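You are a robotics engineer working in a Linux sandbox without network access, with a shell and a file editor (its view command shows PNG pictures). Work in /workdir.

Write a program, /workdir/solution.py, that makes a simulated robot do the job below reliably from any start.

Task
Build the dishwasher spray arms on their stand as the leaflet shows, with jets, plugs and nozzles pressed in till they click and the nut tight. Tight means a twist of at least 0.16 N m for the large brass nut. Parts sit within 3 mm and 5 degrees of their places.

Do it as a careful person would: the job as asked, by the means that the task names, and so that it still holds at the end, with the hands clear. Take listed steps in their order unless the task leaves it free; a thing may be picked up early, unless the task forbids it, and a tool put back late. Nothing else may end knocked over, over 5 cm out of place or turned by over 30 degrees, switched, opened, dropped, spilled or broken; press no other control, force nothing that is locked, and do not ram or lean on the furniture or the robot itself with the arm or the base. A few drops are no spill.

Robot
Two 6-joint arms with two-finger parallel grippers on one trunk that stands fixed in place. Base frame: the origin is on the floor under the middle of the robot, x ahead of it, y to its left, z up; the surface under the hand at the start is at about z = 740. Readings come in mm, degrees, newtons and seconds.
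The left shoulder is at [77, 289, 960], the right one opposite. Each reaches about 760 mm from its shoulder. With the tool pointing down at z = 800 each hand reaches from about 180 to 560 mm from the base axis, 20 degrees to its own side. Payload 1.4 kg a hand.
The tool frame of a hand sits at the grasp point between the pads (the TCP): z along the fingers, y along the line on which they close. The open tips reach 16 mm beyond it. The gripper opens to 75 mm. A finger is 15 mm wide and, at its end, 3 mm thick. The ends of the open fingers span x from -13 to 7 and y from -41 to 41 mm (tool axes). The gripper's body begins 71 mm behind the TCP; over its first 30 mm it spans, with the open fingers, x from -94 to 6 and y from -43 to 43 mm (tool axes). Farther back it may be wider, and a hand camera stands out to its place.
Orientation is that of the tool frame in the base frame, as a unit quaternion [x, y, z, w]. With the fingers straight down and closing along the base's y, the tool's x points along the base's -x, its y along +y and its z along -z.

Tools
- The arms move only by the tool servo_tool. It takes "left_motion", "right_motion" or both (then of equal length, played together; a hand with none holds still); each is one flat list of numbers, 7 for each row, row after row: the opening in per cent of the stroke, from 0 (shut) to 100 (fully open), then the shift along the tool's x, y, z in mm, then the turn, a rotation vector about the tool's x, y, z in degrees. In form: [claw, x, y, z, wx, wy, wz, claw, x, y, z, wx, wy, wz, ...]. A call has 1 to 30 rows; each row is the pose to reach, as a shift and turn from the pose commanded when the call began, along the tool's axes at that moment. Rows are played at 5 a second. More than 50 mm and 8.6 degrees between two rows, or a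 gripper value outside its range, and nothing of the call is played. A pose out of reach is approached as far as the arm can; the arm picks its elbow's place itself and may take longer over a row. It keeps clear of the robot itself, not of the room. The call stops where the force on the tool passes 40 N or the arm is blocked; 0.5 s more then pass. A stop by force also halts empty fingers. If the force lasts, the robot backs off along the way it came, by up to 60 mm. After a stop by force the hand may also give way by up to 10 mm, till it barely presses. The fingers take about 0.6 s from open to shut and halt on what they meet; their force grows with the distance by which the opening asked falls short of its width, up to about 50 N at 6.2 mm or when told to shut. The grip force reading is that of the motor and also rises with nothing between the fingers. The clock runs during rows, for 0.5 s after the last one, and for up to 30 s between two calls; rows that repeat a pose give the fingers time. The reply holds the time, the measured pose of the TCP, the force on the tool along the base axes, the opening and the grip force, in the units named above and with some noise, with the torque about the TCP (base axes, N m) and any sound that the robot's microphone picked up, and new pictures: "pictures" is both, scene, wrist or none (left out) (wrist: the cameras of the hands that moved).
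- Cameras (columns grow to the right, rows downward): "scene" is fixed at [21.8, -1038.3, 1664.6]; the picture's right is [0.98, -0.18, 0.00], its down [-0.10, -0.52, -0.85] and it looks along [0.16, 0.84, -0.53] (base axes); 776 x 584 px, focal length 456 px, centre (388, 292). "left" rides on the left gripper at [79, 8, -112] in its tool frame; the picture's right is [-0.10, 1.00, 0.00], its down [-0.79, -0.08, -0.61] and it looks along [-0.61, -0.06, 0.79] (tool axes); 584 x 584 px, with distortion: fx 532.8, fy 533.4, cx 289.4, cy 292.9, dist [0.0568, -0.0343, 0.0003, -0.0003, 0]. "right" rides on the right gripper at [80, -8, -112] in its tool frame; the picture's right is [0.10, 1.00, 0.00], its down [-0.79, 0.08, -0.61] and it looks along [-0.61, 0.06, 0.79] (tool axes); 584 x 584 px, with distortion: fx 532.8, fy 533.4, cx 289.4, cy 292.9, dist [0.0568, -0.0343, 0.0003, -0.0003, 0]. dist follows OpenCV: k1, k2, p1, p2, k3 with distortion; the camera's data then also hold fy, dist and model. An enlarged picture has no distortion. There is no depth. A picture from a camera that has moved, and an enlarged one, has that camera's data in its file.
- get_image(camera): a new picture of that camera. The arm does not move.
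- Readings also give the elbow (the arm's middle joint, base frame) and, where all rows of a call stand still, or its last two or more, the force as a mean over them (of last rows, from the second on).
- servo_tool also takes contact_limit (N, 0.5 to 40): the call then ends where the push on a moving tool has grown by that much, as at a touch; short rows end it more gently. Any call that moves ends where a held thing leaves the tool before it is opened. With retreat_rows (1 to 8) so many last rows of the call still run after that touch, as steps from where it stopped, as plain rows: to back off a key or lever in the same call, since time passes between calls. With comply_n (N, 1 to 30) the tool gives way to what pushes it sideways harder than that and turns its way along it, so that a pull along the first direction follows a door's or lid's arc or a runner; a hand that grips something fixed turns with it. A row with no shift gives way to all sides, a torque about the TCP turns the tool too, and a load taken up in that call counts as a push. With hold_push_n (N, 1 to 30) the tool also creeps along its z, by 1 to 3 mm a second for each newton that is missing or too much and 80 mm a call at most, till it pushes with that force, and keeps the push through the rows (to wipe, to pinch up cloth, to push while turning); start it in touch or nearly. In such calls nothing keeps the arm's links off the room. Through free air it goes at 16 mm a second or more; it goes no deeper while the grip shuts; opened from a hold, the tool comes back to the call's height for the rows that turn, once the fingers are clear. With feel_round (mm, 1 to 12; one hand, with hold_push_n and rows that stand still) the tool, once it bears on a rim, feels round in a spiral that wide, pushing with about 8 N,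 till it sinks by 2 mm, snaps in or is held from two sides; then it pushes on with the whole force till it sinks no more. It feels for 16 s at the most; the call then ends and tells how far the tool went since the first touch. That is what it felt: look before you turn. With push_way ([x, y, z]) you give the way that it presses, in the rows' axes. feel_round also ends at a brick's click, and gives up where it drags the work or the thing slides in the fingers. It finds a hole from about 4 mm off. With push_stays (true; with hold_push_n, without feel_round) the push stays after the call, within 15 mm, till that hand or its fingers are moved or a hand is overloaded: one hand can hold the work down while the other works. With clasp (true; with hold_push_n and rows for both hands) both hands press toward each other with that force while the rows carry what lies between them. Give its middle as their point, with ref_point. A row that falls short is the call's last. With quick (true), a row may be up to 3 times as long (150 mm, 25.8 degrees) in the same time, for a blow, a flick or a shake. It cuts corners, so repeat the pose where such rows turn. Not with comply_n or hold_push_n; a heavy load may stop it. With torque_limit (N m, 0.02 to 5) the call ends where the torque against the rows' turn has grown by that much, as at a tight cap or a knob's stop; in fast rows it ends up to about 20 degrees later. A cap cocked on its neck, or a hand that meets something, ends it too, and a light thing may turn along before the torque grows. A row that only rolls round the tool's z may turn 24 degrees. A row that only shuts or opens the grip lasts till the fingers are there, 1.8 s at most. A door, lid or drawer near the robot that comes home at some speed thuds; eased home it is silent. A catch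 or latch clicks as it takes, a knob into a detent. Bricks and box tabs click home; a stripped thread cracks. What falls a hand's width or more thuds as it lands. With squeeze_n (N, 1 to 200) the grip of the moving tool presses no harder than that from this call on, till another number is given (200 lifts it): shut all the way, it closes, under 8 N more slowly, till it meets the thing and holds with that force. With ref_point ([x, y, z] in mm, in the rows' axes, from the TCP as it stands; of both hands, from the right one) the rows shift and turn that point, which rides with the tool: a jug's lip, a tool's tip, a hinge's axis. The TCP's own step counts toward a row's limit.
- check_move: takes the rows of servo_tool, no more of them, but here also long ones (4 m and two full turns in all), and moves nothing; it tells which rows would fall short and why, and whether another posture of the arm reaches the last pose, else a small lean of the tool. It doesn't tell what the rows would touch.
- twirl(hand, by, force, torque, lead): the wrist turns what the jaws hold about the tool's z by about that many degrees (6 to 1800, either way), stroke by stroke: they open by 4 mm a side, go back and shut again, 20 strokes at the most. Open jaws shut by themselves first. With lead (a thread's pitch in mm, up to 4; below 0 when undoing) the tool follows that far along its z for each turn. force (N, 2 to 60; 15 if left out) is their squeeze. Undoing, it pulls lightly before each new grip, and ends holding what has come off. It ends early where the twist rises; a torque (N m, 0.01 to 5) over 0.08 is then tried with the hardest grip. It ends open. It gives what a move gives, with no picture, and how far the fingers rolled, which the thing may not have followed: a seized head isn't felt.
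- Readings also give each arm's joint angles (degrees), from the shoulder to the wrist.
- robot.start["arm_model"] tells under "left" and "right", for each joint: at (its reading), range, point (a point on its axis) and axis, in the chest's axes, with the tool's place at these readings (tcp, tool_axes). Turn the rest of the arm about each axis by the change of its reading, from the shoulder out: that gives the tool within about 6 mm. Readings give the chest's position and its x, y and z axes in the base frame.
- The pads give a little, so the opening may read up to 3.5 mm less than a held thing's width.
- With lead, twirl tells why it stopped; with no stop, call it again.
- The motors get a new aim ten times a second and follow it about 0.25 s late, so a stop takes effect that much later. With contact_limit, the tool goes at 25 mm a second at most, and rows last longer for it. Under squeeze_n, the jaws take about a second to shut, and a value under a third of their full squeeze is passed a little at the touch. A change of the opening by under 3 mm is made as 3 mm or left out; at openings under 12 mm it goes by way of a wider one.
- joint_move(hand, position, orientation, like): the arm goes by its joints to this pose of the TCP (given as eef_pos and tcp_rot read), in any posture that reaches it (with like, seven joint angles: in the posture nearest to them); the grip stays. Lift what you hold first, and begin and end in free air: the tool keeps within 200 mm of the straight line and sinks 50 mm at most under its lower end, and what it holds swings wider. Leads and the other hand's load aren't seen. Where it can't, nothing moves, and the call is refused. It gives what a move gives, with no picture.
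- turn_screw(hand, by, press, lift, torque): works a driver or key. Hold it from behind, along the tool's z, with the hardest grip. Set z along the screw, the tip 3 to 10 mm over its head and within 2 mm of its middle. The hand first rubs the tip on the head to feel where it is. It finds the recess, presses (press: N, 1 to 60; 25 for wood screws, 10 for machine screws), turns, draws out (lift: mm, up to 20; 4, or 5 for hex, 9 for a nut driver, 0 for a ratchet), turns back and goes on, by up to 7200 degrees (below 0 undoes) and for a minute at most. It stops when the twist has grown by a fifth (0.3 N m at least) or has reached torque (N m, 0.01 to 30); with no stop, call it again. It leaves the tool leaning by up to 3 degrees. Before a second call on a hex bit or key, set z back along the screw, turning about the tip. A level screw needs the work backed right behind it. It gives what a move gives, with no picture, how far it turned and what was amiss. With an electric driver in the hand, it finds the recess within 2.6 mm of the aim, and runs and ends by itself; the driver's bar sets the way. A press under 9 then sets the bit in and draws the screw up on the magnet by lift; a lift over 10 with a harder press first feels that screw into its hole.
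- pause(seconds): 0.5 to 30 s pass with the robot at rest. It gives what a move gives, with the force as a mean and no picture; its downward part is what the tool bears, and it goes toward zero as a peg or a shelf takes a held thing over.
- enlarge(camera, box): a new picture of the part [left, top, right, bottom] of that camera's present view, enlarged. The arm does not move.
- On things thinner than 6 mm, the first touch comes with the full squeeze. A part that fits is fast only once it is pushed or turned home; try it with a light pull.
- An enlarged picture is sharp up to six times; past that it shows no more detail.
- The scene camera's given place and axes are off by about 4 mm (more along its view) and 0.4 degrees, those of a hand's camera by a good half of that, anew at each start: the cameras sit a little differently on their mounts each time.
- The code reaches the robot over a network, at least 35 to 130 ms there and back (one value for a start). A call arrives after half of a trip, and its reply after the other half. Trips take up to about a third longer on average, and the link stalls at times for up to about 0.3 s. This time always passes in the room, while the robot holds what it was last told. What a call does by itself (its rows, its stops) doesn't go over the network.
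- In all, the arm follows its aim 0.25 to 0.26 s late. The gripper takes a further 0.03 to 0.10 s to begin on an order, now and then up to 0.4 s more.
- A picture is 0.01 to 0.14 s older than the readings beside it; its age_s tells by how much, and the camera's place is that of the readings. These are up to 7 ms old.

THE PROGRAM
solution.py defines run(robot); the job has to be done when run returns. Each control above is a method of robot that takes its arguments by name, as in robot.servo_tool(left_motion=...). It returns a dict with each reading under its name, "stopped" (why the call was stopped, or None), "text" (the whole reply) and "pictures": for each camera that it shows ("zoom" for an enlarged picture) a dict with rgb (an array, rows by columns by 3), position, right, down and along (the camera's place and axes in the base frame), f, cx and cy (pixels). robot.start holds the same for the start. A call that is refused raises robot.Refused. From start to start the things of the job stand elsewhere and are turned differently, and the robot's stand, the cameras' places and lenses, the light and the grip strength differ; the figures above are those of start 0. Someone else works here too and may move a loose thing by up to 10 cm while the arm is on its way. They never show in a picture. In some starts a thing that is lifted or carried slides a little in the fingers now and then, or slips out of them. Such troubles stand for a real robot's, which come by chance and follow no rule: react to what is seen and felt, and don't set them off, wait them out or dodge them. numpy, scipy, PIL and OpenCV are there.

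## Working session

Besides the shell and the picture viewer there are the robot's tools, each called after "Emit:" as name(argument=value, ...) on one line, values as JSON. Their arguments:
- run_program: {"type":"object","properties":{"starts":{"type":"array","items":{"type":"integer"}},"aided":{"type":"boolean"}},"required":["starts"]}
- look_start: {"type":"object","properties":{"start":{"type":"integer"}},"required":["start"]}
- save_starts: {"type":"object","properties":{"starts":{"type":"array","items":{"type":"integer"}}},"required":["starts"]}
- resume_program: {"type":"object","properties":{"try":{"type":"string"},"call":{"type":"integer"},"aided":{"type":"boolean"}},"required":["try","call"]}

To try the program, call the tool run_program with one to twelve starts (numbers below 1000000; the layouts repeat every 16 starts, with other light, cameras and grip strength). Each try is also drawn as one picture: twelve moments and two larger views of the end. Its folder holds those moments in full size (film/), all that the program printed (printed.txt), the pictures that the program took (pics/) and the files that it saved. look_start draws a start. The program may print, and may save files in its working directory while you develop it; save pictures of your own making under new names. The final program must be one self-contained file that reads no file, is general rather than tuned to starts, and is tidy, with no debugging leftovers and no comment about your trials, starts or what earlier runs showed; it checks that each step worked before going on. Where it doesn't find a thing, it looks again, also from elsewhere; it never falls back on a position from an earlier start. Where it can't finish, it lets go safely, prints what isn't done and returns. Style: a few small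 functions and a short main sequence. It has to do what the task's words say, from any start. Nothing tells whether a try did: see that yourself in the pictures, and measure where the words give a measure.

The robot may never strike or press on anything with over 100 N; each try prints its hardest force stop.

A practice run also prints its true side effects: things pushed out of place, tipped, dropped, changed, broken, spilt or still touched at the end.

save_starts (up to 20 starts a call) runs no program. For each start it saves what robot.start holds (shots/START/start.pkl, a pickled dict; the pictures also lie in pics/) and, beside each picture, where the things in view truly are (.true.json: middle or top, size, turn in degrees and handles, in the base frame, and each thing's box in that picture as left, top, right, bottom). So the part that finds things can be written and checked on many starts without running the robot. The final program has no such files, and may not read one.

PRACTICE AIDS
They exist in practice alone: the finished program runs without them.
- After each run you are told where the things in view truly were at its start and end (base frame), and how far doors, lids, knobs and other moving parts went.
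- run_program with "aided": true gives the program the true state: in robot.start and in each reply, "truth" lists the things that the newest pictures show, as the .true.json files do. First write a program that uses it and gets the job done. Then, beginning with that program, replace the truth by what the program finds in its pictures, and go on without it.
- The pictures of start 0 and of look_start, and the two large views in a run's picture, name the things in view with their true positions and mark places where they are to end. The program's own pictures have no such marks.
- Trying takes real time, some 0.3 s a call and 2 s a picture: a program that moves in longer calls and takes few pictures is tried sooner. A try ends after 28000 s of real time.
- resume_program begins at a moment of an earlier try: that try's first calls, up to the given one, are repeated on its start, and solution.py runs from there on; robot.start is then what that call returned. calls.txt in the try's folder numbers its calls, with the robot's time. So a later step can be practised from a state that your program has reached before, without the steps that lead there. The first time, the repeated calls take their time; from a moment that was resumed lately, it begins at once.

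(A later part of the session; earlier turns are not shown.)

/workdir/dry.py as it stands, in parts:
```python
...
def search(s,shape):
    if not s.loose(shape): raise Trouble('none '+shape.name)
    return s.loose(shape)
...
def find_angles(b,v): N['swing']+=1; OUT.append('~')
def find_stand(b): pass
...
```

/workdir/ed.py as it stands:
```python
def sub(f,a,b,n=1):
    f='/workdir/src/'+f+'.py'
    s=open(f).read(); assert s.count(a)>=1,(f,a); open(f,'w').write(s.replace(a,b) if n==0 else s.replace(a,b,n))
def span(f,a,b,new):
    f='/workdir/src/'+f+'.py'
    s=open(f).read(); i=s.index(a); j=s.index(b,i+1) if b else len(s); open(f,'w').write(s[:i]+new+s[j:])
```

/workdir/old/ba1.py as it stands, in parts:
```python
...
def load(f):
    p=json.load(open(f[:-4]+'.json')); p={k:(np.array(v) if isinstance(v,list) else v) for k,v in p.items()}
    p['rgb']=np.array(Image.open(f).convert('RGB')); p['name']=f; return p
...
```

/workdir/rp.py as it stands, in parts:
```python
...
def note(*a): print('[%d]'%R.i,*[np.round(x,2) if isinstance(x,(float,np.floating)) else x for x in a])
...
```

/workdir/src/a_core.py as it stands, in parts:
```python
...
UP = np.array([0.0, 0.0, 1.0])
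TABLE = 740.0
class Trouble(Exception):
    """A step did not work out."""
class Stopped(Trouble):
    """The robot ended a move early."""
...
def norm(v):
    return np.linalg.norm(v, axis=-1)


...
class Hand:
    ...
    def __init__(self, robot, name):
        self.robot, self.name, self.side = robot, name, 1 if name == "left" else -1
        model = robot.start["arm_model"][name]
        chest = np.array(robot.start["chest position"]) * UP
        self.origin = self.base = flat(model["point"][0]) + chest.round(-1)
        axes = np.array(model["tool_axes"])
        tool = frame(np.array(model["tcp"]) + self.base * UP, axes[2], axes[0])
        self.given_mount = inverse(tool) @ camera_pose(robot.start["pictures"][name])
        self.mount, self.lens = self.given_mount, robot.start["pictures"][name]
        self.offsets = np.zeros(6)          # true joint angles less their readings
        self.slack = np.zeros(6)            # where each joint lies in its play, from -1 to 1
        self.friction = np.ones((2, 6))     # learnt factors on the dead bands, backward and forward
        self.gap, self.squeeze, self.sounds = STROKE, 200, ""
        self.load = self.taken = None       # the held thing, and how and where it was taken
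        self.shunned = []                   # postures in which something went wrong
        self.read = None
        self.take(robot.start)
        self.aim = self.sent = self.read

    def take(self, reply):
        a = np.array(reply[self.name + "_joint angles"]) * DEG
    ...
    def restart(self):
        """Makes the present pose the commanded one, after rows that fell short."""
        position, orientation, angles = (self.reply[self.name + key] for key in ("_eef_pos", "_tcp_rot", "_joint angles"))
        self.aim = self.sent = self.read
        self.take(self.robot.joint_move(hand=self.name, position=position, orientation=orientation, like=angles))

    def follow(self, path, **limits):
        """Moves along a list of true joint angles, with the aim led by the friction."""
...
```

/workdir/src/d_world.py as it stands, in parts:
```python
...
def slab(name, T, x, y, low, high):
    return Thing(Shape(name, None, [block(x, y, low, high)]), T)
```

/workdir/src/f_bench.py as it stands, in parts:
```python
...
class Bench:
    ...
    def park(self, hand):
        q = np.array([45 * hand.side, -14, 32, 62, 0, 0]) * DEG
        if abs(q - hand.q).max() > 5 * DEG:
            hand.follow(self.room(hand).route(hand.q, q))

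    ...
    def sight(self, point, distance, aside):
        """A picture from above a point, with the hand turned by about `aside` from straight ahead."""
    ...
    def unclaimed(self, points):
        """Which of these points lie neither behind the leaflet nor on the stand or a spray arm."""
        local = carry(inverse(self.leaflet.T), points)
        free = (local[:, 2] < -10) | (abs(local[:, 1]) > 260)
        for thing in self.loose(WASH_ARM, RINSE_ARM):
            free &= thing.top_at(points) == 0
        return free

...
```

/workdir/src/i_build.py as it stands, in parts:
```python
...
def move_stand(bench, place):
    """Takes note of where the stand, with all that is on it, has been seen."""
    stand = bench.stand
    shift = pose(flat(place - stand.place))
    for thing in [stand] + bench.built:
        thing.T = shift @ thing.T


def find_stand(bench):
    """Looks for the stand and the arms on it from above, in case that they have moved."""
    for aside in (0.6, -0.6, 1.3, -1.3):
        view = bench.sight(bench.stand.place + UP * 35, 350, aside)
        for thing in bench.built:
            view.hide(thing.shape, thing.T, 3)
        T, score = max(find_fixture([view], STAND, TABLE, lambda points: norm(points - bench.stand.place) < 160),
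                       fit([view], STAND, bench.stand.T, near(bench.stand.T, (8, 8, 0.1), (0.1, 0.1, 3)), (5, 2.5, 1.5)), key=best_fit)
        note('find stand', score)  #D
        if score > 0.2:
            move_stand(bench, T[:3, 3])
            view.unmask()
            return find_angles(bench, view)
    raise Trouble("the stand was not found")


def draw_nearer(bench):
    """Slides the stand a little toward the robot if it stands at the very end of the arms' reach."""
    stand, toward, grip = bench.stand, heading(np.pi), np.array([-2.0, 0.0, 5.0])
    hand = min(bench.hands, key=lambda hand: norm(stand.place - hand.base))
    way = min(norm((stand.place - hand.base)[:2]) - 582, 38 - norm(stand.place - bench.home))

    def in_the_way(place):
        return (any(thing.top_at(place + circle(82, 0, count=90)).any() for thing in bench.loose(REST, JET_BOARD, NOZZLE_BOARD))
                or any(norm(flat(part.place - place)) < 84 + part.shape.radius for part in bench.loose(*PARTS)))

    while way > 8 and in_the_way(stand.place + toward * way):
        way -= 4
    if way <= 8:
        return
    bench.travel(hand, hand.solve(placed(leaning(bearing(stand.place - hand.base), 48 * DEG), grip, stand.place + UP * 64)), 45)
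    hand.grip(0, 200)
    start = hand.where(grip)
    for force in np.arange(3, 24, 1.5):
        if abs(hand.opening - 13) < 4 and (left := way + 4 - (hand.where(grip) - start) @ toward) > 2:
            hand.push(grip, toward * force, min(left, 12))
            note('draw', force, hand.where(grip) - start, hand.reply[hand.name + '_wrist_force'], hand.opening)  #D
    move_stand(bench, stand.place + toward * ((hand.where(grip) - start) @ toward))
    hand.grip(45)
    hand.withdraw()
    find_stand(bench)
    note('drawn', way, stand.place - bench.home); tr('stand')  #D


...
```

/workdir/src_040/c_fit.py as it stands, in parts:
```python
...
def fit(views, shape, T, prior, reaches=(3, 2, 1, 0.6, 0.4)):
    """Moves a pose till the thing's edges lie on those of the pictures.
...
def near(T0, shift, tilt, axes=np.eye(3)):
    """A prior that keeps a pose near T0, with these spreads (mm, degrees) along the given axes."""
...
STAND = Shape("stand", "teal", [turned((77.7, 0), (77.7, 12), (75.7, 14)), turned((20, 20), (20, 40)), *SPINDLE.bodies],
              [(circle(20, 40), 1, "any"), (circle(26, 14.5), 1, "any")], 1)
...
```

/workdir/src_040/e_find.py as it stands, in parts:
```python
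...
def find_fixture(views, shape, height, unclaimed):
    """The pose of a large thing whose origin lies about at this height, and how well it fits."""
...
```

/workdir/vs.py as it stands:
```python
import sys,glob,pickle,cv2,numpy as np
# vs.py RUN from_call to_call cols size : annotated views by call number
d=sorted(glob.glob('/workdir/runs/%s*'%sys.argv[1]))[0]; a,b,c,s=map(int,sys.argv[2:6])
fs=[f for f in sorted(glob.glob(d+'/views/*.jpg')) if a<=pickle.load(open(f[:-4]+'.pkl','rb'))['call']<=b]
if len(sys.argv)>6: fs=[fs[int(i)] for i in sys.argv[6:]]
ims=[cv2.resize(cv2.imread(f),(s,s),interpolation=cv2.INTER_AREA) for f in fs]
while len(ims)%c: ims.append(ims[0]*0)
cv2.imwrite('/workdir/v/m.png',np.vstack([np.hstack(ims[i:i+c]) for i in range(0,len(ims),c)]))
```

```bash
cd /workdir; cat src/f_bench.py; grep -n "SPINDLE\|^RING\|^SPACER\|^WASH_ARM\|^RINSE_ARM\|^NUT\|^NOZZLE\|^JET \|^PLUG" -A1 src/c_fit.py src/b_view.py | cut -c1-220 | head -50
```

```text
# ---------------------------------------------------------------- looking about

LARGE = {STAND: 0, RINSE_ARM: 22, WASH_ARM: 25, JET_BOARD: 0, NOZZLE_BOARD: 0}      # heights over the table
LOOKOUTS = [np.array([x, y * side, TABLE]) for side in (-1, 1)
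            for x, y in ((560, 70), (340, 70), (340, 270), (380, 450), (560, 440), (580, 270))]


class Bench:
    """The two hands and what is known of the things on the table."""

    def __init__(self, robot):
        self.hands = [Hand(robot, name) for name in ("left", "right")]
        self.table = slab("table", pose((600, 0, TABLE)), 900, 900, -40, 0)
        self.trunk = slab("trunk", pose((0, 0, TABLE)), 160, 470, 0, 165)
        self.leaflet = self.stand = self.home = None        # home: where the stand was found
        self.active = self.hands[0]
        self.things = [self.table, self.trunk]
        self.built = []             # the things that are on the spindle
        self.last_seen = {}         # for each shape, where one went missing

    def loose(self, *shapes):
        return [thing for thing in self.things if thing.shape in shapes and thing not in self.built]

    def holder(self):
        return next((hand for hand in self.hands if hand.load), None)

    def arms(self):
        return self.built[1:4:2]

    def forget(self, thing):
        self.things.remove(thing)
        self.last_seen[thing.shape] = flat(thing.place) + UP * TABLE

    def floor(self, points):
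        """The height of what a small part would lie on at these points."""
        under = [self.table] + self.loose(STAND, JET_BOARD, NOZZLE_BOARD, REST)
        return np.max([thing.top_at(points) for thing in under], axis=0)

    def room(self, hand, *skip, gap=None):
        return Room([thing for thing in self.things if thing not in skip], hand, gap, hand.load)

    def park(self, hand):
        q = np.array([45 * hand.side, -14, 32, 62, 0, 0]) * DEG
        if abs(q - hand.q).max() > 5 * DEG:
            hand.follow(self.room(hand).route(hand.q, q))

    def travel(self, hand, q, gap=None):
        """Moves one hand to a posture, with the other one out of its way; sets its opening where there is room."""
        if q is None:
            raise Trouble(f"the {hand.name} arm cannot reach that far")
        self.park(self.hands[hand.side > 0])
        self.active = hand
        if gap not in (None, hand.gap):
            for _ in range(3):
                if min(self.room(hand, gap=passing).clearance(hand.q) for passing in np.linspace(hand.gap, gap, 4)) < 6:
                    hand.withdraw()
            hand.gap = gap
        hand.follow(self.room(hand).route(hand.q, q))

    def sight(self, point, distance, aside):
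        """A picture from above a point, with the hand turned by about `aside` from straight ahead."""
        ways = []
        for hand, farther in itertools.product(self.hands, (0, 35)):
            spot = carry(hand.mount @ turn(0, 0.27 if hand.load else 0.2), UP * (distance + farther))
            gap = hand.gap if hand.load else STROKE
            bias = farther / 15 + 2 * (hand.side * point[1] < 0) + (0 if not hand.load else 20 if hand.load.shape.is_arm else -2.5)
            for azimuth, lean in itertools.product(np.arange(-90, 91, 22.5) * DEG, np.arange(-35, 46, 10) * DEG):
                q = hand.solve(placed(leaning(bearing(point - hand.base) + azimuth, lean), spot, point), 4 * DEG)
                if q is not None:
                    ways.append((bias + hand.strain(q) + lean + 0.4 * abs(azimuth - aside * hand.side), hand, q, gap))
        for _, hand, q, gap in sorted(ways, key=cheapest):
            if self.room(hand, gap=gap).clearance(q) > 15:
                self.travel(hand, q, gap)
                return hand.picture()
        raise Trouble("no place was found to look from")

    def unclaimed(self, points):
        """Which of these points lie neither behind the leaflet nor on the stand or a spray arm."""
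        local = carry(inverse(self.leaflet.T), points)
        free = (local[:, 2] < -10) | (abs(local[:, 1]) > 260)
        for thing in self.loose(WASH_ARM, RINSE_ARM):
            free &= thing.top_at(points) == 0
        return free

    def hide_known(self, view, margin):
        for thing in self.loose(*PARTS, WASH_ARM, RINSE_ARM) + self.built:
            if view.scale(thing.place) < 40:
                view.hide(thing.shape, thing.T, margin)

    def scan(self, point, aside):
        """Looks down on a point from high up, and notes the small parts that are not yet known."""
        view = self.sight(point, 370, aside)
        keep(view, 'sweep')  #D
        for shapes, spot in parts_seen(view):
            self.hide_known(view, 3)
            if view.shows(spot[None])[0] and self.unclaimed(spot[None])[0]:
                self.identify(view.hand, shapes, spot)
        view.unmask()
        return view

    def identify(self, hand, shapes, spot):
        """Takes a close look at a spot, and notes the parts of these shapes that lie there."""
        view = hand.close_up(spot + circle(37, 0))
        for _ in range(1 if RING in shapes else 3):
            self.hide_known(view, 1.2)
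            T, score, shape = max(((*recognise(view, shape, spot), shape) for shape in shapes), key=best_fit)
            if score: note('identify', shape.name, T[:3, 3], T[:3, 2], score); show(view, (shape, T), text='%s %.2f' % (shape.name[-6:], score))  #D
            if score < (0.42 if shape.colour else 0.34):
                return
            part = Thing(shape, T @ turn(0, np.pi) if shape in (RING, SPACER) and T[2, 2] < 0 else T)
            part.view = view
            self.things.append(part)

    def anchor(self):
        """Puts the parts that were just seen where their pictures show them on the table or a board."""
        for part in self.loose(*PARTS):
            view, part.view = part.view, None
            if view is None:
                continue
            ray, floor = part.place - view.eye, self.floor(part.place[None])[0]
            drop = floor - carry(part.T, part.shape.cloud)[:, 2].min()
            if abs(drop) > 19 or not self.unclaimed(part.place[None])[0]:
                self.things.remove(part)
            part.T = pose(ray / ray[2] * drop * (abs(drop) < 5)) @ part.T
            for board in self.loose(JET_BOARD, NOZZLE_BOARD):
                T, score = fit([view], board.shape, board.T, near(board.T, (0.5, 0.5, 0.01), (0.003,) * 3), (3.5, 2, 1))
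                if score > 0.3:
                    part.T = board.T @ inverse(T) @ part.T
                    note('anchor', part.shape.name, part.place, drop, (board.T - T)[:3, 3], score)  #D

    def locate(self, shape, views):
        """Notes a large thing if these pictures show it."""
        T, score = find_fixture(views, shape, TABLE + LARGE[shape], self.unclaimed)
        note('locate', shape.name, None if T is None else T[:3, 3], score)  #D
        if score > 0.25:
            self.things.append(Thing(shape, T))

    def survey(self):
        """Finds the things of the job."""
        unknown, views = slab("not yet seen", self.table.T, 900, 900, 0, 155), []
        self.things = [self.table, self.trunk, self.leaflet, unknown]
        for aside in (1.3, -1.3, 0):
            for point in LOOKOUTS:
                with contextlib.suppress(Trouble):
                    views.append(self.scan(point, aside))
            for shape in LARGE:
                if not self.loose(shape):
                    self.locate(shape, views)
            if all(self.loose(shape) for shape in LARGE):
                break
        self.things.remove(unknown)
        for shape in (STAND, WASH_ARM, RINSE_ARM):
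            if not self.loose(shape):
                raise Trouble(f"the {shape.name} was not found")
        self.stand, steel, green = (self.loose(shape)[0] for shape in (STAND, WASH_ARM, RINSE_ARM))
        self.home = self.stand.place.copy()
        self.things.append(Thing(REST, steel.T @ pose((0, 30 * np.sign(carry(inverse(steel.T), green.place)[1]), -25))))
        self.anchor()

    def search(self, shape):
        """The loose things of this shape; if none is known, looks about till one is found."""
        places, views = [(point, aside) for aside in (-1.3, 0, 1.3) for point in LOOKOUTS], []
        if shape in self.last_seen:
            lost = self.last_seen[shape]
            places[:12] = sorted(places[:12], key=lambda place: norm(place[0] - lost))
            places[:0] = [(lost, 1.0), (lost, -1.0)]
        elif shape.colour in ("blue", "red"):
            places[:12] = places[11::-1]
        for point, aside in places:
            if self.loose(shape):
                break
            try:
                views.append(self.scan(point, aside))
            except Trouble:
                continue
            if shape in LARGE:
                self.locate(shape, views[-3:])
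            self.anchor()
        if not self.loose(shape):
            raise Trouble(f"no {shape.name} was found")
        return self.loose(shape)


def leaflet_postures(hand, target):
    """Postures, high over the table, that show the leaflet with every joint at many angles."""
    postures = []
    for x, y, z, roll in ((300, 60, 1120, 0), (330, 260, 1100, 75), (420, 160, 1030, -40), (330, -20, 1020, -80),
                          (430, 10, 1120, 45), (360, 330, 1000, 0), (260, 160, 1060, 100), (400, 230, 1150, -90)):
        eye = np.array([x, y * hand.side, z])
        level = frame(eye, target - eye, np.cross(UP, target - eye))
        rolled = (hand.solve(level @ turn(2, roll * hand.side * share * DEG) @ turn(0, -0.17) @ inverse(hand.mount), 2 * DEG)
                  for share in (1, 0.8, 0.6, 0.3))
        postures += [q for q in rolled if q is not None and hand.pose(q)[2, 3] > 915][:1]
    return sorted(postures, key=lambda q: q[5])


def find_leaflet(bench):
    """Looks at the leaflet from many sides, which also calibrates the arms and their cameras."""
    views = []
    for y in (110, -120, 300):
        for hand in bench.hands:
            bench.park(bench.hands[hand.side > 0])
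            for q in leaflet_postures(hand, np.array([760, y, 860])):
                hand.follow(hand.sweep(q))
                views.append(hand.picture())
        if found := calibrate(bench.hands, views):
            (_, normal), spots = found
            bench.leaflet = slab("leaflet", frame(np.median(spots, 0), normal, UP), 190, 260, -3, 20)
            bench.things.append(bench.leaflet)
            return
    raise Trouble("the leaflet was not found")
src/c_fit.py:270:JET = push_fit("blue jet", "blue", 7.99, 4, 9, 2.98)
src/c_fit.py:271:PLUG = push_fit("red plug", "red", 10.99, 6, 9, 0)
src/c_fit.py:272:NOZZLE = push_fit("yellow nozzle", "yellow", 7.03, 3, 8, 1.5)
src/c_fit.py:273:SPACER = sleeve("orange spacer", "orange", 13.97, 15)
src/c_fit.py:274:RING = sleeve("white ring", None, 17.97, 5)
src/c_fit.py:275:NUT = Shape("brass nut", "brass", [turned((15.6, -3.45), (15.6, 7.5)), turned((11.45, -7.5), (11.45, -3.45))],
src/c_fit.py-276-            [(circle(5.32, 7.5), 1, "hole"), (circle(15.5, 7.5), 1, "any")], width=32)
src/c_fit.py:277:SPINDLE = Shape("spindle", None, [turned((6.93, 40), (6.93, 127.2)), turned((6.93, 127.2), (4.5, 129.6)),
src/c_fit.py-278-                                  turned((3.8, 129.6), (3.8, 144), (3, 145))], [(circle(3, 145), 1, "any")])
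src/c_fit.py:279:STAND = Shape("stand", "teal", [turned((77.7, 0), (77.7, 12), (75.7, 14)), turned((20, 20), (20, 40)), *SPINDLE.bodies],
src/c_fit.py-280-              [(circle(20, 40), 1, "any"), (circle(26, 14.5), 1, "any")], 1)
src/c_fit.py:281:WASH_ARM = spray_arm("steel wash arm", None, 300, 34, 11, 20, 2.3,
src/c_fit.py-282-                     [(42, 4.5, JET), (74, 4.5, JET), (106, 4.5, JET), (136, 6.5, PLUG)])
src/c_fit.py:283:RINSE_ARM = spray_arm("green rinse arm", "green", 270, 21.85, 8, 16, 0.6, [(60, 3.6, NOZZLE), (120, 3.6, NOZZLE)])
src/c_fit.py-284-JET_BOARD = board("jet board", [(-59, 82, 6.8, (-25, 25)), (1, 122, 4.8, (-45, 0, 45)), (61, 122, 4.8, (-45, 0, 45))])
src/c_fit.py:285:NOZZLE_BOARD = board("nozzle board", [(61, 166, 3.7, (-67.5, -22.5, 22.5, 67.5))])
src/c_fit.py-286-REST = Shape("arm rest", None, [block(155, 50, 0, 8)] + [block(3, 48, 8, 14) + (x, 0, 0) for x in (-90, 90)])
```

```bash
cd /workdir; grep -v -E "TRUTH| load |landing" runs/042_start77/notes.txt | awk -F'[][ ]' '$2>=365 && $2<=395' | cut -c1-150 | head -40; grep -h "find stand" runs/04[0-2]_*/notes.txt | awk '{printf "%s ", $5}'; echo; sed -n 1,60p src/e_find.py
```

```text
[365 864s] TROUBLE a yellow nozzle does not click in 
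[367 872s] find stand 0.22
[367 872s] angle green rinse arm -167.11 [0.55 0.13 0.1 ] 0.25
[367 872s] colours [] []
[367 873s] holes [7.   7.   7.   3.71] 30 [7.   7.   7.   1.23]
[367 873s] swing -170.37 -140.37
[373 900s] angle green rinse arm -177.58 [3.78 0.96 0.13] 0.17
[373 900s] colours [] []
[373 900s] TROUBLE the green rinse arm was not seen on the stand 
[375 904s] find stand 0.21
[375 905s] angle green rinse arm -163.42 [-0.39 -0.39 -0.18] 0.16
[375 905s] colours [] []
[375 905s] holes [7 7 7 7] -15 [7 7 7 7]
[375 905s] holes [7 7 7 7]
[375 905s] TROUBLE the place of the yellow nozzle is out of reach 
[377 910s] find stand 0.12
[379 914s] find stand 0.16
[381 919s] find stand 0.12
[383 923s] find stand 0.15
[383 924s] holes [7 7 7 7] -15 [7 7 7 7]
[383 924s] holes [7 7 7 7]
[383 924s] TROUBLE the place of the yellow nozzle is out of reach 
[385 929s] find stand 0.16
[387 934s] find stand 0.15
[389 939s] find stand 0.15
[391 944s] find stand 0.12
[391 944s] holes [7 7 7 7] -15 [7 7 7 7]
[391 944s] holes [7 7 7 7]
[391 944s] TROUBLE the place of the yellow nozzle is out of reach 
[393 950s] find stand 0.14
[395 954s] find stand 0.15
0.54 0.49 0.59 0.48 0.48 0.46 0.5 0.47 0.43 0.42 0.51 0.43 0.45 0.58 0.32 0.38 0.53 0.58 0.58 0.56 0.35 0.35 0.22 0.29 0.42 0.47 0.45 0.54 0.58 0.25 0.31 0.17 0.31 0.58 0.57 0.57 0.6 0.59 0.61 0.45 0.56 0.35 0.35 0.38 0.35 0.38 0.4 0.37 0.39 0.51 0.52 0.51 0.51 0.52 0.53 0.51 0.51 0.68 0.7 0.66 0.65 0.65 0.63 0.6 0.65 0.49 0.48 0.52 0.54 0.53 0.55 0.57 0.48 0.45 0.49 0.48 0.47 0.49 0.44 0.45 0.43 0.44 0.35 0.39 0.29 0.33 0.26 0.24 0.23 0.24 0.62 0.6 0.54 0.55 0.56 0.53 0.16 0.47 0.44 0.5 0.51 0.4 0.45 0.4 0.53 0.53 0.51 0.52 0.61 0.6 0.57 0.27 0.22 0.21 0.12 0.16 0.12 0.15 0.16 0.15 0.15 0.12 0.14 0.15 0.13 0.14 0.56 0.55 0.5 0.45 0.31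 0.48 


# ---------------------------------------------------------------- finding things

def patches(mask):
    """The middle (pixels), the area and the longer side of each connected patch of a mask."""
    _, _, stats, middles = cv2.connectedComponentsWithStats(np.uint8(mask))
    return middles[1:], stats[1:, 4], stats[1:, 2:4].max(1, initial=0)


def holes_seen(view):
    grey = view.smooth.mean(2)
    middles, areas, sides = patches((grey < 0.62 * cv2.morphologyEx(grey, cv2.MORPH_CLOSE, np.ones((27, 27)))) * view.free)
    return middles[(areas > 12) & (sides < 26) & (areas > 0.3 * sides ** 2)]


def circles_seen(view, radii, height, least):
    """The places on a level plane around which edges run at all of these radii, with their clearness."""
    steps = np.arange(-260.0, 260)
    spots = np.dstack([*np.meshgrid(steps, steps), np.zeros((520, 520))]) + view.on_plane(view.centre - (0, 60), height)
    pixels = view.pixels(spots)
    image, free = sample(view.smooth, pixels), cv2.erode(sample(view.free, pixels, cv2.INTER_NEAREST), np.ones((7, 7)))
    slope = cv2.Sobel(image, -1, 1, 0) + 1j * cv2.Sobel(image, -1, 0, 1)
    edges = np.sum(slope ** 2, 2) / (np.sum(abs(slope) ** 2, 2) + 500) * free
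    answers = []
    for radius in radii:
        offsets = np.arange(-int(radius) - 3, int(radius) + 4)
        offsets = offsets + 1j * offsets[:, None]
        band = np.exp(-(abs(offsets) - radius) ** 2)
        kernel = band / band.sum() * np.exp(2j * np.angle(offsets))
        answers.append(sum(cv2.filter2D(np.float32(part(edges)), -1, np.float32(part(kernel))) for part in (np.real, np.imag)))
    clearness = np.min(answers, axis=0)
    peaks = (clearness > least) & (clearness == cv2.dilate(clearness, np.ones((25, 25))))
    return list(zip(clearness[peaks], spots[peaks]))


def matches(clouds, pattern, yaws):
    """Level poses at which a pattern of points best covers some clouds of points on the table."""
    corner, score = np.array([-80, -900]), 0
    for cloud in clouds:
        counts = np.histogram2d(*((cloud[:, :2] - corner) / 2.5).T, (450, 720), ((-0.5, 449.5), (-0.5, 719.5)))[0]
        score += cv2.dilate(np.float32(counts > 0), np.ones((3, 3)))
    score, found = cv2.GaussianBlur(np.sqrt(score), (0, 0), 1), []
    for yaw in yaws:
        total = sum(score[i:i + 290, j:j + 560] for i, j in np.rint(carry(turn(2, yaw), pattern)[:, :2] / 2.5 + 80).astype(int))
        cell = np.unravel_index(total.argmax(), total.shape)
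        found.append((-total.max(), pose(flat(corner + 2.5 * np.add(cell, 80))) @ turn(2, yaw)))
    found.sort(key=cheapest)
    best = []
    for total, T in found:
        if total < 0.75 * found[0][0] and all(norm((T - S)[:3, 3]) > 15 or T[:3, 0] @ S[:3, 0] < 0.9 for S in best):
            best.append(T)
    return best[:4]


def guesses(views, shape, height, unclaimed):
    """Level poses that a large thing may have, and the points of it that a picture should show."""
    if shape is STAND:
        found = [found for view in views for found in circles_seen(view, [76.5], height + 13, 0.12)]
        found = [spot for _, spot in sorted(found, key=cheapest, reverse=True) if unclaimed(spot[None])]
```

```bash
cd /workdir; sed -n 60,98p src/e_find.py; python vs.py 042_start77 364 376 3 500; grep -h "TRUTH" runs/042_start77/notes.txt | tail -3 | cut -c1-200
```

```text
        found = [spot for _, spot in sorted(found, key=cheapest, reverse=True) if unclaimed(spot[None])]
        return [pose(flat(spot)) for spot in found[:4]], circle(70, 14)
    pattern = np.array([loop.mean(0) for loop, _, kind in shape.rims if kind == "hole" and norm(loop[0] - loop.mean(0)) < 8])
    clouds = [view.on_plane(holes_seen(view), height + pattern[0, 2]) for view in views]
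    if shape.colour:
        green = [view.on_plane(np.argwhere(colour_mask(view, shape.colour))[::7, ::-1], height + 4) for view in views]
        green = np.vstack(green + [np.zeros((1, 3))])
        clouds = [cloud[norm(cloud[:, None] - green[::len(green) // 3000 + 1]).min(1) < 12] for cloud in clouds]
    yaws = np.arange(0, 180 if shape.is_arm else 360, 1.5) * DEG
    return matches([cloud[unclaimed(cloud)] for cloud in clouds], pattern, yaws), pattern


def find_fixture(views, shape, height, unclaimed):
    """The pose of a large thing whose origin lies about at this height, and how well it fits."""
    poses, pattern = guesses(views, shape, height, unclaimed)
    fits = []
    for T in poses:
        T = pose(UP * height) @ T
        best = sorted(views, key=lambda view: -view.shows(carry(T, pattern)).sum() * view.scale(T[:3, 3]))[:3]
        best = [view for view in best if view.shows(carry(T, pattern)).mean() > 0.3]
        for roll in (0, 28, -28) if shape is RINSE_ARM else (0,):
            start = T @ pose((0, roll / 14, -abs(roll) / 6)) @ turn(0, roll * DEG)
            prior = near(start, (8, 8, 1.5 if shape.is_arm else 0.1), (12, 1, 3) if shape is RINSE_ARM else (0.1, 0.1, 3), T[:3, :3])
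            fits.append(fit(best, shape, start, prior, (5, 2.5, 1.5)) if best else (T, 0))
    return max(fits, key=best_fit, default=(None, 0))


def parts_seen(view):
    """The places of what looks like a small part in a picture, each with the shapes that it may have."""
    found = [([RING], spot - UP * 5) for _, spot in circles_seen(view, [18, 8.5], TABLE + 14, 0.33)
             if np.percentile(sample(view.smooth, view.pixels(spot + circle(13, 0))).min(1), 12) > 105]
    for colour, most, shapes in (("red", 1000, [PLUG]), ("blue", 600, [JET]), ("warm", 1700, [NOZZLE, SPACER, NUT])):
        mask = cv2.morphologyEx(np.uint8(colour_mask(view, colour)), cv2.MORPH_CLOSE, np.ones((5, 5)))
        for middle, area, side in zip(*patches(mask)):
            spot = view.on_plane(middle, TABLE + 13)
            if 80 < area / view.scale(spot) ** 2 < most and side / view.scale(spot) < 62:
                found.append((shapes, spot))
    return [(shapes, spot) for shapes, spot in found[::-1]
            if 200 < spot[0] < 760 and abs(spot[1]) < 640 and view.shows(spot + circle(13, 0)).mean() > 0.85]
[116 380s] TRUTH armstand [515, 49, 812] y-97 t0; washarm [516, 50, 801] y-52 t0; rinsarm [325, -10, 762] y-90 t0;
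[245 623s] TRUTH armstand [515, 49, 812] y-97 t0; oranspacer [515, 49, 827] y-162 t0;
[280 713s] TRUTH armstand [515, 49, 812] y-97 t0; washarm [516, 50, 801] y-152 t0; rinsarm [515, 49, 850] y10 t0;
```

View /workdir/v/m.png

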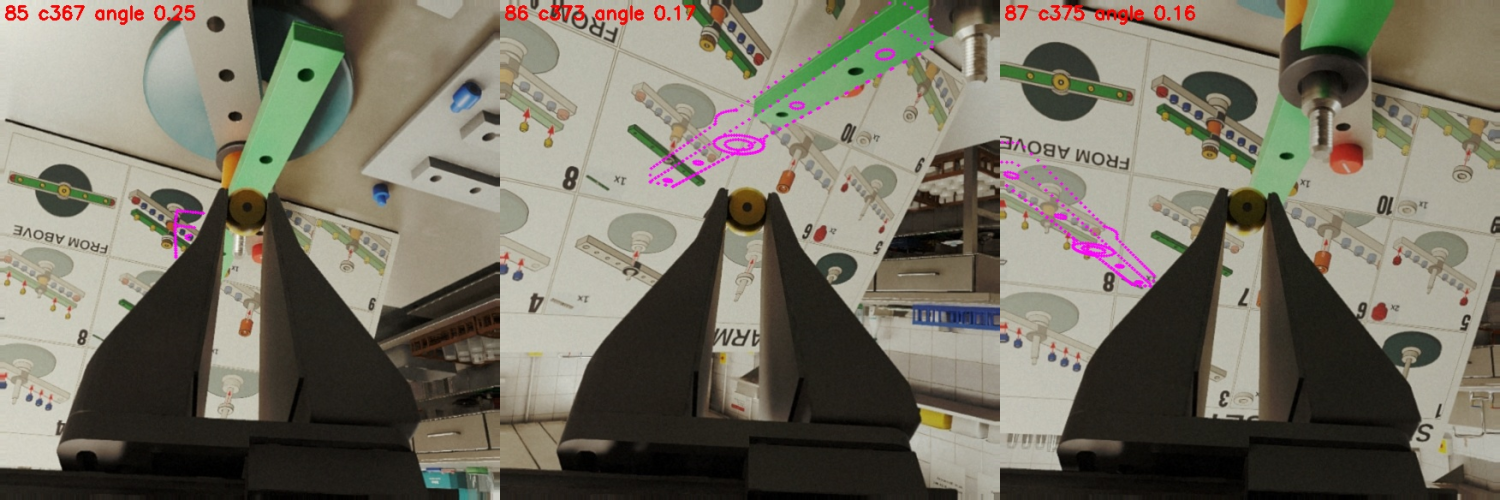

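```bash
cd /workdir; for k in "angle steel" "angle green"; do echo $k; grep -h "$k" runs/04[0-2]_*/notes.txt | awk '{print $NF}' | sort -n | tr '\n' ' ' | cut -c1-420; echo; done; python - <<'E'
import glob,re,numpy as np,collections
S=collections.defaultdict(list)
for f in glob.glob('/workdir/runs/042_*/notes.txt'):
    kind=None
    for l in open(f):
        m=re.search(r'===== \d+ (\w+)',l)
        if m: kind=m.group(1)
        for k in ('measure','miss'):
            if re.match(r'\[\d+ \d+s\] %s '%k,l): S[kind,k].append(float(l.split()[-1]))
for k,v in S.items(): print(k,len(v),np.sort(v)[:28])
E
sed -n 1,135p src/c_fit.py
```

```text
angle steel
0.24 0.43 0.43 0.46 0.56 0.6 0.65 0.66 0.67 0.67 0.68 0.68 0.69 0.69 0.7 0.7 0.71 0.71 0.71 0.71 0.71 0.71 0.71 0.72 0.72 0.72 0.72 0.73 0.73 0.73 0.73 0.73 0.73 0.73 0.73 0.73 0.73 0.73 0.73 0.73 0.73 0.73 0.74 0.74 0.74 0.74 0.74 0.74 0.74 0.74 0.74 0.74 0.74 0.74 0.74 0.75 0.75 0.75 0.75 0.75 0.75 0.75 0.75 0.75 0.75 0.75 0.75 0.75 0.75 0.75 0.75 0.75 0.75 0.76 0.76 0.76 0.76 0.76 0.76 0.76 0.76 0.76 0.76 0.76 0.7

angle green
0.14 0.16 0.17 0.17 0.17 0.18 0.18 0.18 0.19 0.21 0.25 0.45 0.54 0.66 0.67 0.67 0.69 0.71 0.72 0.72 0.73 0.73 0.73 0.74 0.74 0.74 0.74 0.75 0.75 0.76 0.76 0.76 0.77 0.77 0.77 0.77 0.78 0.78 0.78 0.78 0.78 0.78 0.79 0.79 0.79 0.79 0.79 0.8 0.8 0.8 0.8 0.8 0.8 0.81 0.81 0.83 0.83 0.84 0.84 0.85 0.86 0.93 

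('plug', 'measure') 36 [0.52 0.55 0.57 0.62 0.62 0.66 0.66 0.68 0.68 0.71 0.72 0.74 0.74 0.75
 0.75 0.75 0.76 0.76 0.77 0.77 0.77 0.77 0.77 0.78 0.78 0.79 0.81 0.81]
('plug', 'miss') 19 [0.58 0.79 0.79 0.82 0.83 0.84 0.85 0.86 0.88 0.88 0.88 0.89 0.89 0.9
 0.9  0.9  0.91 0.92 0.93]
('nozzle', 'measure') 132 [0.34 0.34 0.35 0.39 0.39 0.39 0.39 0.4  0.4  0.41 0.41 0.41 0.41 0.42
 0.55 0.63 0.64 0.64 0.65 0.66 0.68 0.69 0.7  0.7  0.72 0.72 0.72 0.73]
('nozzle', 'miss') 110 [0.04 0.07 0.09 0.12 0.15 0.16 0.18 0.23 0.24 0.32 0.34 0.35 0.35 0.36
 0.36 0.36 0.45 0.46 0.46 0.46 0.71 0.73 0.75 0.75 0.76 0.76 0.76 0.77]
('jet', 'measure') 58 [0.51 0.52 0.52 0.54 0.59 0.64 0.65 0.66 0.66 0.66 0.66 0.67 0.68 0.68
 0.68 0.68 0.69 0.69 0.69 0.69 0.69 0.7  0.7  0.7  0.71 0.71 0.71 0.71]
('jet', 'miss') 23 [0.54 0.67 0.67 0.69 0.7  0.7  0.71 0.73 0.73 0.73 0.76 0.77 0.78 0.8
 0.8  0.8  0.81 0.83 0.83 0.84 0.85 0.9  0.92]
# ---------------------------------------------------------------- things in pictures

def circle(radius, height, x=0.0, count=36):
    angles = np.arange(count) * 2 * np.pi / count
    return np.column_stack([x + radius * np.cos(angles), radius * np.sin(angles), np.full(count, float(height))])


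def turned(*profile):
    return np.vstack([circle(radius, height) for radius, height in profile])


def block(x, y, low, high, middle=0.0):
    return np.array(list(itertools.product((-x, x), (middle - y, middle + y), (low, high))), float)


def solid(body):
    """A body as a box or a cylinder: (inverse pose, half sizes, radius of the upright edges)."""
    low, high = body.min(0), body.max(0)
    rounding = 0 if len(body) == 8 else (high - low)[0] / 2
    return pose(-(low + high) / 2), (high - low) / 2 - (rounding, rounding, 0), rounding


class Shape:
    """A thing's looks: convex bodies, of which the first `coloured` have its colour, and rims.

    A rim is a loop of points, whether it faces up or down, and "hole" if it is darker inside.
    """

    def __init__(self, name, colour, bodies, rims=(), coloured=9, width=None, holes=(), inserts=(), weight=0.0):
        self.name, self.colour, self.bodies, self.rims = name, colour, bodies, list(rims)
        self.holes, self.inserts, self.is_arm = holes, inserts, bool(holes or inserts)
        self.coloured, self.weight = coloured if colour else 0, weight
        self.cloud = np.vstack(bodies)
        self.radius = norm(self.cloud[:, :2]).max()
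        self.bottom, self.top = np.sort(np.vstack(bodies[:2])[:, 2])[[0, -1]]      # leaving out what is pressed in
        self.width = width or 2 * self.radius
        self.solids = [solid(body) for body in bodies]


COLOURS = {"blue": (218, 26, 0.2), "red": (4, 12, 0.3), "warm": (42, 26, 0.42), "yellow": (52, 18, 0.36),
           "orange": (26, 20, 0.3), "brass": (48, 17, 0.3), "green": (128, 36, 0.13), "teal": (185, 28, 0.12)}


def tint(rgb, colour):
    """How well pixels match a colour (hue, its tolerance, least saturation), from 0 to 1."""
    hue, tolerance, least = COLOURS[colour]
    hsv = cv2.cvtColor(np.float32(rgb) + 2, cv2.COLOR_RGB2HSV)
    off = abs((hsv[..., 0] - hue + 180) % 360 - 180)
    saturation = hsv[..., 1] * hsv[..., 2] / (hsv[..., 2] + 8)
    return np.clip(0.5 + np.minimum((saturation / least - 1) * 2, (1 - off / tolerance) * 2), 0, 1)


def edge_points(view, shape, T):
    """Points (in the thing's frame) of the edges that should show, their outward normals, and their kinds."""
    hulls = [body[cv2.convexHull(np.float32(view.pixels(carry(T, body))), returnPoints=False).ravel()]
             for body in (view.trimmed(T, body) for body in shape.bodies)]
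    eye, scale = carry(inverse(T), view.eye), view.scale(T[:3, 3])
    loops = [(hull, 0, "outline" if i < shape.coloured else "any") for i, hull in enumerate(hulls)]
    loops += [rim for rim in shape.rims if rim[1] * unit(eye - rim[0].mean(0))[2] > 0.12]
    points, normals, kinds = [], [], []
    for loop, facing, kind in loops:
        loop = view.trimmed(T, np.vstack([loop, loop[:1]]))
        corners = view.pixels(carry(T, loop))
        sides = np.diff(corners, axis=0)
        way = np.r_[0, np.cumsum(norm(sides))]
        stops = np.linspace(0, way[-1], int(np.clip(way[-1] / max(scale, 3), 10, 900)), endpoint=False) + 1e-3
        spots = np.column_stack([np.interp(stops, way, c) for c in loop.T])
        pixels = view.pixels(carry(T, spots))
        outward = unit(sides[np.searchsorted(way, stops) - 1] @ [[0, -1], [1, 0]])
        outward *= np.sign(np.sum(outward * (pixels - pixels.mean(0))))
        shown = np.nonzero(sample(view.free, pixels, cv2.INTER_NEAREST))[0]
        spots, pixels, outward = (values[shown[::len(shown) // 120 + 1]] for values in (spots, pixels, outward))
        seen = np.ones(len(spots), bool)
        for hull, body in zip(hulls, shape.bodies):
            above = (body[:, 2].min() + body[:, 2].max()) / 2 - loop[:, 2].mean()
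            if len(spots) and (facing * above > 0 if facing else above > -11):
                polygon = np.float32(view.pixels(carry(T, hull)))
                seen &= [cv2.pointPolygonTest(polygon, tuple(p), False) < 0 for p in pixels + outward * (1 + 0.2 * scale)]
        points.append(spots[seen])
        normals.append(outward[seen])
        kinds += [kind] * seen.sum()
    return np.vstack(points), np.vstack(normals), np.array(kinds)


def find_edges(view, pixels, normals, kinds, colour, reach, least):
    """How far off along its normal each edge really is, and how clear it is (nan where it is hidden)."""
    step = max(reach / 12, 0.5)
    offsets = np.arange(-15, 16) * step
    grid = pixels[:, None] + normals[:, None] * offsets[:, None]
    along = normals[:, None, ::-1] * (1, -1) * max(step, 1)
    strip = np.mean([sample(view.smooth, grid + along * k) for k in (-2, -1, 0, 1, 2)], axis=0)
    free = sample(view.free, grid, cv2.INTER_NEAREST) > 0
    slope = (strip[:, 4:] + strip[:, 3:-1] - strip[:, 1:-3] - strip[:, :-4]) / 2
    strength = norm(slope)
    gate = np.where((kinds == "hole")[:, None], slope.sum(2) > 0, 1.0)
    if colour:
        match = np.pad(tint(strip, colour), ((0, 0), (2, 2)), "edge")
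        gate = np.where((kinds == "outline")[:, None], np.clip(match[:, :-8] - match[:, 8:], least, 1), gate)
    peak = (strength[:, 1:-1] >= strength[:, :-2]) & (strength[:, 1:-1] > strength[:, 2:])
    clear = (gate * strength / (strength + 25))[:, 1:-1] * peak * (free[:, :-6] & free[:, 6:])
    index = np.argmax(clear * np.exp(-0.7 * (offsets[3:-3] / reach) ** 2), axis=1)
    rows = np.arange(len(index))
    a, b, c = (strength[rows, index + k] for k in range(3))
    shift = offsets[3:-3][index] + step * np.clip(0.5 * (c - a) / np.maximum(2 * b - a - c, 1e-6), -0.5, 0.5)
    return shift, np.where(free[:, 12] & free[:, 18], clear[rows, index], np.nan)


def clearness(view, shape, T, reach):
    """How clearly there are edges within this reach of where a pose puts them."""
    points, normals, kinds = edge_points(view, shape, T)
    if len(points) < 8:
        return 0
    _, clear = find_edges(view, view.pixels(carry(T, points)), normals, kinds, shape.colour, reach * view.scale(T[:3, 3]), 0)
    return np.nansum(clear) / (np.isfinite(clear).sum() + 30)


def fit(views, shape, T, prior, reaches=(3, 2, 1, 0.6, 0.4)):
    """Moves a pose till the thing's edges lie on those of the pictures.

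    `prior` gives further errors for a pose. Returns the pose and the share of the edges that were found.
    """
    score = 0
    for reach in reaches:
        found = []
        for view in views:
            points, normals, kinds = edge_points(view, shape, T)
            if len(points) < 8:
                return T, 0.0
            pixels, scale = view.pixels(carry(T, points)), view.scale(T[:3, 3])
            shift, clear = find_edges(view, pixels, normals, kinds, shape.colour, max(reach * scale, 2),
                                      0.6 if reach < 1 else 0.25 if reach < 2 else 0)
            use = clear > 0.15
            noise = np.hypot(0.2 * reach * scale, 0.5)
            found.append((view, points[use], normals[use] / noise, (pixels + normals * shift[:, None])[use],
                          clear[use], np.isfinite(clear).sum()))
```

```bash
cd /workdir; grep -A4 "134 .*spindle" runs/042_start72/notes.txt | cut -c1-200; grep -n "def spray_arm" -A14 src/c_fit.py; python - <<'E'
import pickle,numpy as np
np.set_printoptions(precision=1,suppress=True,linewidth=200)
for s,a,b in ((69,158,165),(72,136,143)):
    L=pickle.load(open('/workdir/runs/042_start%d/log.pkl'%s,'rb'))
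    for i in range(a-1,b):
        n,k,o=L[i]
        h='left' if 'left_motion' in k else 'right'
        if n=='servo_tool': print(s,i+1,h,len(k[h+'_motion'])//7,o['time_s'],o[h+'_eef_pos'],o[h+'_wrist_force'],o[h+'_moment'],o[h+'_opening'],o.get('heard'),(o['stopped'] or '')[:30])
E
ls runs/042_start69; cat runs/042_start69/*.txt | grep -i -A3 "side eff" | head
```

```text
[134 430s] spindle [620.45 101.76 738.93] [ 2.51 -0.95 -1.1 ] 0.82 load [-14.14 -31.02 159.94] [ 0.31 -0.11]
[138 437s] entered [ 0.41 -2.87  5.26] [0.5, -0.5, 1.0]
[139 440s] down [  2.96  -1.09 130.24] [-15.5, 6.1, 22.9]
[142 445s] seated [ 0.92 -3.07 -2.91] [0.02 0.01 1.  ] 0.56
[142 445s] TRUTH armstand [620, 101, 812] y-2 t0; washarm [620, 101, 801] y-20 t0; rinsarm [424, 55, 762] y-95 t0;
239:def spray_arm(name, colour, length, width, half, hub, weight, holes):
240-    """Holes are (place along the bar, radius, the part that belongs there)."""
241-    holes = [(way * x, radius, part) for x, radius, part in holes for way in (-1, 1)]
242-    face = half - 4
243-    rims = [(circle(radius, face, x), 1, "hole") for x, radius, _ in holes]
244-    rims += [(circle(hub, half), 1, "any"), (circle(9, half), 1, "hole"),
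245-             (block(length / 2, width / 2, face, face)[[0, 2, 6, 4]], 1, "any")]
246-    bodies = [block(length / 2, width / 2, -half, face), turned((hub, -half), (hub, half))]
247-    return Shape(name, colour, bodies, rims, 1, 2 * hub, [(np.array([x, 0, face]), part) for x, _, part in holes], weight=weight)
248-
249-
250-def filled(arm, hole, part):
251-    """The looks of a spray arm with one more part in it."""
252-    rims = [(loop + hole + UP * 6, 1, kind) for loop, facing, kind in part.rims if facing > 0]
253-    return Shape(arm.name, arm.colour, arm.bodies + [part.bodies[0] + hole + UP * 6], arm.rims + rims, 1, arm.width,
69 158 left 1 281.1 [486.6, 11.3, 896.9] [-3.2, 3.1, -1.7] [0.04, 0.1, -0.03] 39.5 None 
69 159 left 1 281.9 [488.9, 10.9, 896.9] [-3.2, 3.4, -1.2] [0.02, 0.12, -0.03] 39.5 None 
69 160 left 1 282.8 [490.0, 9.4, 898.1] [-4.2, 2.8, -1.5] [0.08, 0.06, 0.02] 39.5 None 
69 161 left 8 285.0 [490.0, 7.6, 873.4] [0.2, -0.3, 1.4] [0.08, 0.13, 0.01] 39.5 None 
69 162 left 13 288.3 [493.7, 6.2, 867.1] [-3.5, 2.0, -1.2] [0.04, -0.05, 0.04] 39.5 None stopped in row 13 (left hand):
69 163 left 5 290.1 [492.5, 6.6, 863.9] [-0.8, 0.6, 0.2] [0.02, 0.03, 0.02] 50.6 None 
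69 164 left 6 292.0 [480.4, 16.4, 899.3] [5.3, -3.9, -1.1] [-0.08, -0.11, -0.01] 50.6 None 
72 136 left 1 231.5 [616.5, 101.7, 910.1] [0.4, -0.4, -2.3] [-0.06, 0.13, -0.04] 39.5 None 
72 137 left 1 232.3 [618.3, 102.4, 911.0] [-3.4, 0.6, -2.9] [-0.04, 0.11, -0.06] 39.5 None 
72 138 left 9 234.7 [619.0, 100.0, 884.4] [0.5, -0.5, 1.0] [0.11, 0.07, 0.07] 39.5 None 
72 139 left 13 237.9 [621.9, 98.8, 878.4] [-15.5, 6.1, 22.9] [0.17, 0.43, -0.02] 39.5 None 
72 140 left 6 239.6 [617.3, 99.7, 852.1] [-1.8, 0.2, -3.3] [-0.02, -0.09, -0.01] 50.5 None 
72 141 left 6 241.4 [601.9, 105.8, 891.0] [7.9, -2.9, -0.2] [-0.02, -0.09, 0.0] 50.5 None 
72 143 left 15 245.9 [497.5, 398.6, 808.0] [5.7, -0.4, -1.9] [-0.02, 0.15, -0.11] 27.5 None 
calls.txt
cp_01.pkl
cp_02.pkl
cp_03.pkl
cp_04.pkl
cp_05.pkl
cp_12.pkl
cp_13.pkl
film
film.png
log.pkl
notes.txt
pics
printed.txt
solution.py
views
```

```bash
cd /workdir; cp -r src src_043; cat > e5.py <<'E'
from ed import *
# (a) resync after stops
sub('a_core', '''        self.read = None
        self.take(robot.start)''', '''        self.other, self.adrift = None, False       # adrift: a stop has changed the commanded pose
        self.read = None
        self.take(robot.start)''')
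sub('a_core', '''                self.aim = self.sent = self.read
                raise Stopped(''', '''                self.aim = self.sent = self.read
                self.adrift = self.other.adrift = True
                raise Stopped(''')
sub('a_core', '''after rows that fell short."""''', '''after rows that fell short or were stopped."""''')
sub('a_core', '''like=angles))
''', '''like=angles))
        self.adrift = False
''')
sub('f_bench', '''        self.table = slab("table"''', '''        self.hands[1].other, self.hands[0].other = self.hands
        self.table = slab("table"''')
sub('f_bench', '''        self.park(self.hands[hand.side > 0])
        self.active = hand''', '''        for each in self.hands:
            if each.adrift:
                with contextlib.suppress(each.robot.Refused):
                    each.restart()
        self.park(hand.other)
        self.active = hand''')
sub('f_bench', 'bench.park(bench.hands[hand.side > 0])', 'bench.park(hand.other)')
# find_stand
span('i_build', 'def find_stand(bench):', 'def draw_nearer', '''def find_stand(bench):
    """Looks for the stand and the arms on it from above, in case that they have moved."""
    stand = bench.stand
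    for aside in (0.6, -0.6, 1.3, -1.3, 0):
        view = bench.sight(stand.place + UP * 35, 350, aside)
        kept = fit([view], STAND, stand.T, near(stand.T, (8, 8, 0.1), (0.1, 0.1, 3)), (5, 2.5, 1.5))
        moved = find_fixture([view], STAND, TABLE, lambda points: bench.unclaimed(points) & (norm(points - stand.place) < 160))
        T, score = moved if moved[1] > max(kept[1] + 0.08, 0.27) else kept
        note('find stand', kept[1], moved[1], T[:3, 3] - stand.place)  #D
        if score > 0.18:
            move_stand(bench, T[:3, 3])
            with contextlib.suppress(Trouble):
                return find_angles(bench, view)
    raise Trouble("the stand was not found")


''')
E
cat ed.py; sed -n 135,200p src/c_fit.py
```

```text
def sub(f,a,b,n=1):
    f='/workdir/src/'+f+'.py'
    s=open(f).read(); assert s.count(a)>=1,(f,a); open(f,'w').write(s.replace(a,b) if n==0 else s.replace(a,b,n))
def span(f,a,b,new):
    f='/workdir/src/'+f+'.py'
    s=open(f).read(); i=s.index(a); j=s.index(b,i+1) if b else len(s); open(f,'w').write(s[:i]+new+s[j:])
                          clear[use], np.isfinite(clear).sum()))

        def misses(T):
            return np.concatenate([np.sum((view.pixels(carry(T, points)) - pixels) * normals, 1)
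                                   for view, points, normals, pixels, _, _ in found])

        clear = np.concatenate([f[4] for f in found])
        if len(clear) < 8:
            return T, 0.0
        for robust in (0.2, 1, 1):
            weights = np.sqrt(clear / (1 + robust * misses(T) ** 2))
            errors = np.array([np.r_[misses(S) * weights, prior(S)] for S in [T] + [T @ nudge for nudge in NUDGES]])
            J = (errors[1:] - errors[0]).T / 1e-3
            T = T @ twist(-np.linalg.solve(J.T @ J + np.diag([0.01] * 3 + [1] * 3), J.T @ errors[0]))
        score = np.sum(np.minimum(clear * 2.5, 1) * np.exp(-0.25 * misses(T) ** 2)) / max(sum(f[5] for f in found), 25)
    return T, score


def seek(view, shape, T, reach, prior):
    """Like fit, but first tries all shifts across the line of sight, up to this reach."""
    points, normals, _ = edge_points(view, shape, T)
    if len(points) < 8:
        return T, 0.0
    step, steps = reach / 24, np.arange(-24, 25)
    axes = frame(view.eye, T[:3, 3] - view.eye)[:3, :2]
    shifts = np.dstack(np.meshgrid(steps, steps)).reshape(-1, 2) * step @ axes.T
    pixels = view.pixels(carry(T, points) + shifts[:, None])
    blur = max(step * view.scale(T[:3, 3]) * 0.8, 1)
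    image = cv2.GaussianBlur(view.smooth, (0, 0), blur) * blur / 3
    across, down = (sample(cv2.Sobel(image, -1, *order), pixels) for order in ((1, 0), (0, 1)))
    a, b = normals[:, :1], normals[:, 1:]
    strength = np.maximum(norm(across * a + down * b) - norm(down * a - across * b), 0) * sample(view.free, pixels, cv2.INTER_NEAREST)
    total = np.float32(np.mean(strength / (strength + 14), axis=1)).reshape(len(steps), -1)
    peaks = (total * (total == cv2.dilate(total, np.ones((5, 5))))).ravel()
    fits = [fit([view], shape, pose(shifts[i]) @ T, prior, (max(3 * step, 1.2), 1, 0.6, 0.4, 0.3))
            for i in np.argsort(-peaks)[:3] if peaks[i] >= 0.75 * peaks.max()]
    return max(fits, key=best_fit)


def near(T0, shift, tilt, axes=np.eye(3)):
    """A prior that keeps a pose near T0, with these spreads (mm, degrees) along the given axes."""
    def errors(T):
        R = T[:3, :3] @ T0[:3, :3].T
        spin = np.array([R[2, 1] - R[1, 2], R[0, 2] - R[2, 0], R[1, 0] - R[0, 1]]) / 2
        return np.r_[(T[:3, 3] - T0[:3, 3]) @ axes / shift, spin @ axes / DEG / tilt]
    return errors


def colour_mask(view, colour):
    return (tint(view.smooth, colour) > 0.5) & (view.free > 0)


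def recognise(view, shape, point):
    """The pose of a small part that lies about here, whichever way up, and how well it fits."""
    if not shape.colour:
        starts = [pose(point) @ turn(axis, tilt * DEG) for axis, tilt in ((0, 0), (0, 18), (0, -18), (1, 18), (1, -18))]
        T, score = max((fit([view], shape, T, near(T, (5, 5, 4), (9, 9, 9))) for T in starts), key=best_fit)
        mouth, face = (np.median(sample(view.smooth, view.pixels(carry(T, circle(*at))))) for at in ((8.05, 4.5), (13, 5)))
        return T, score * (mouth > 0.68 * face)     # an arm's hub has a wider bore than a ring
    small, free = (cv2.resize(np.float32(image), None, None, 0.25, 0.25, cv2.INTER_AREA) for image in (view.smooth, view.free))
    colour = tint(small, shape.colour) * np.clip(small.max(2) / 60 - 0.6, 0, 1) * free
    reach = int((shape.radius + 14) * view.scale(point) / 4)

    def contrast(T, window):
        """How much more colour there is within the outline than around it, at best, and the pose for that."""
        inside = np.zeros((2 * reach + 1,) * 2, np.float32)
```

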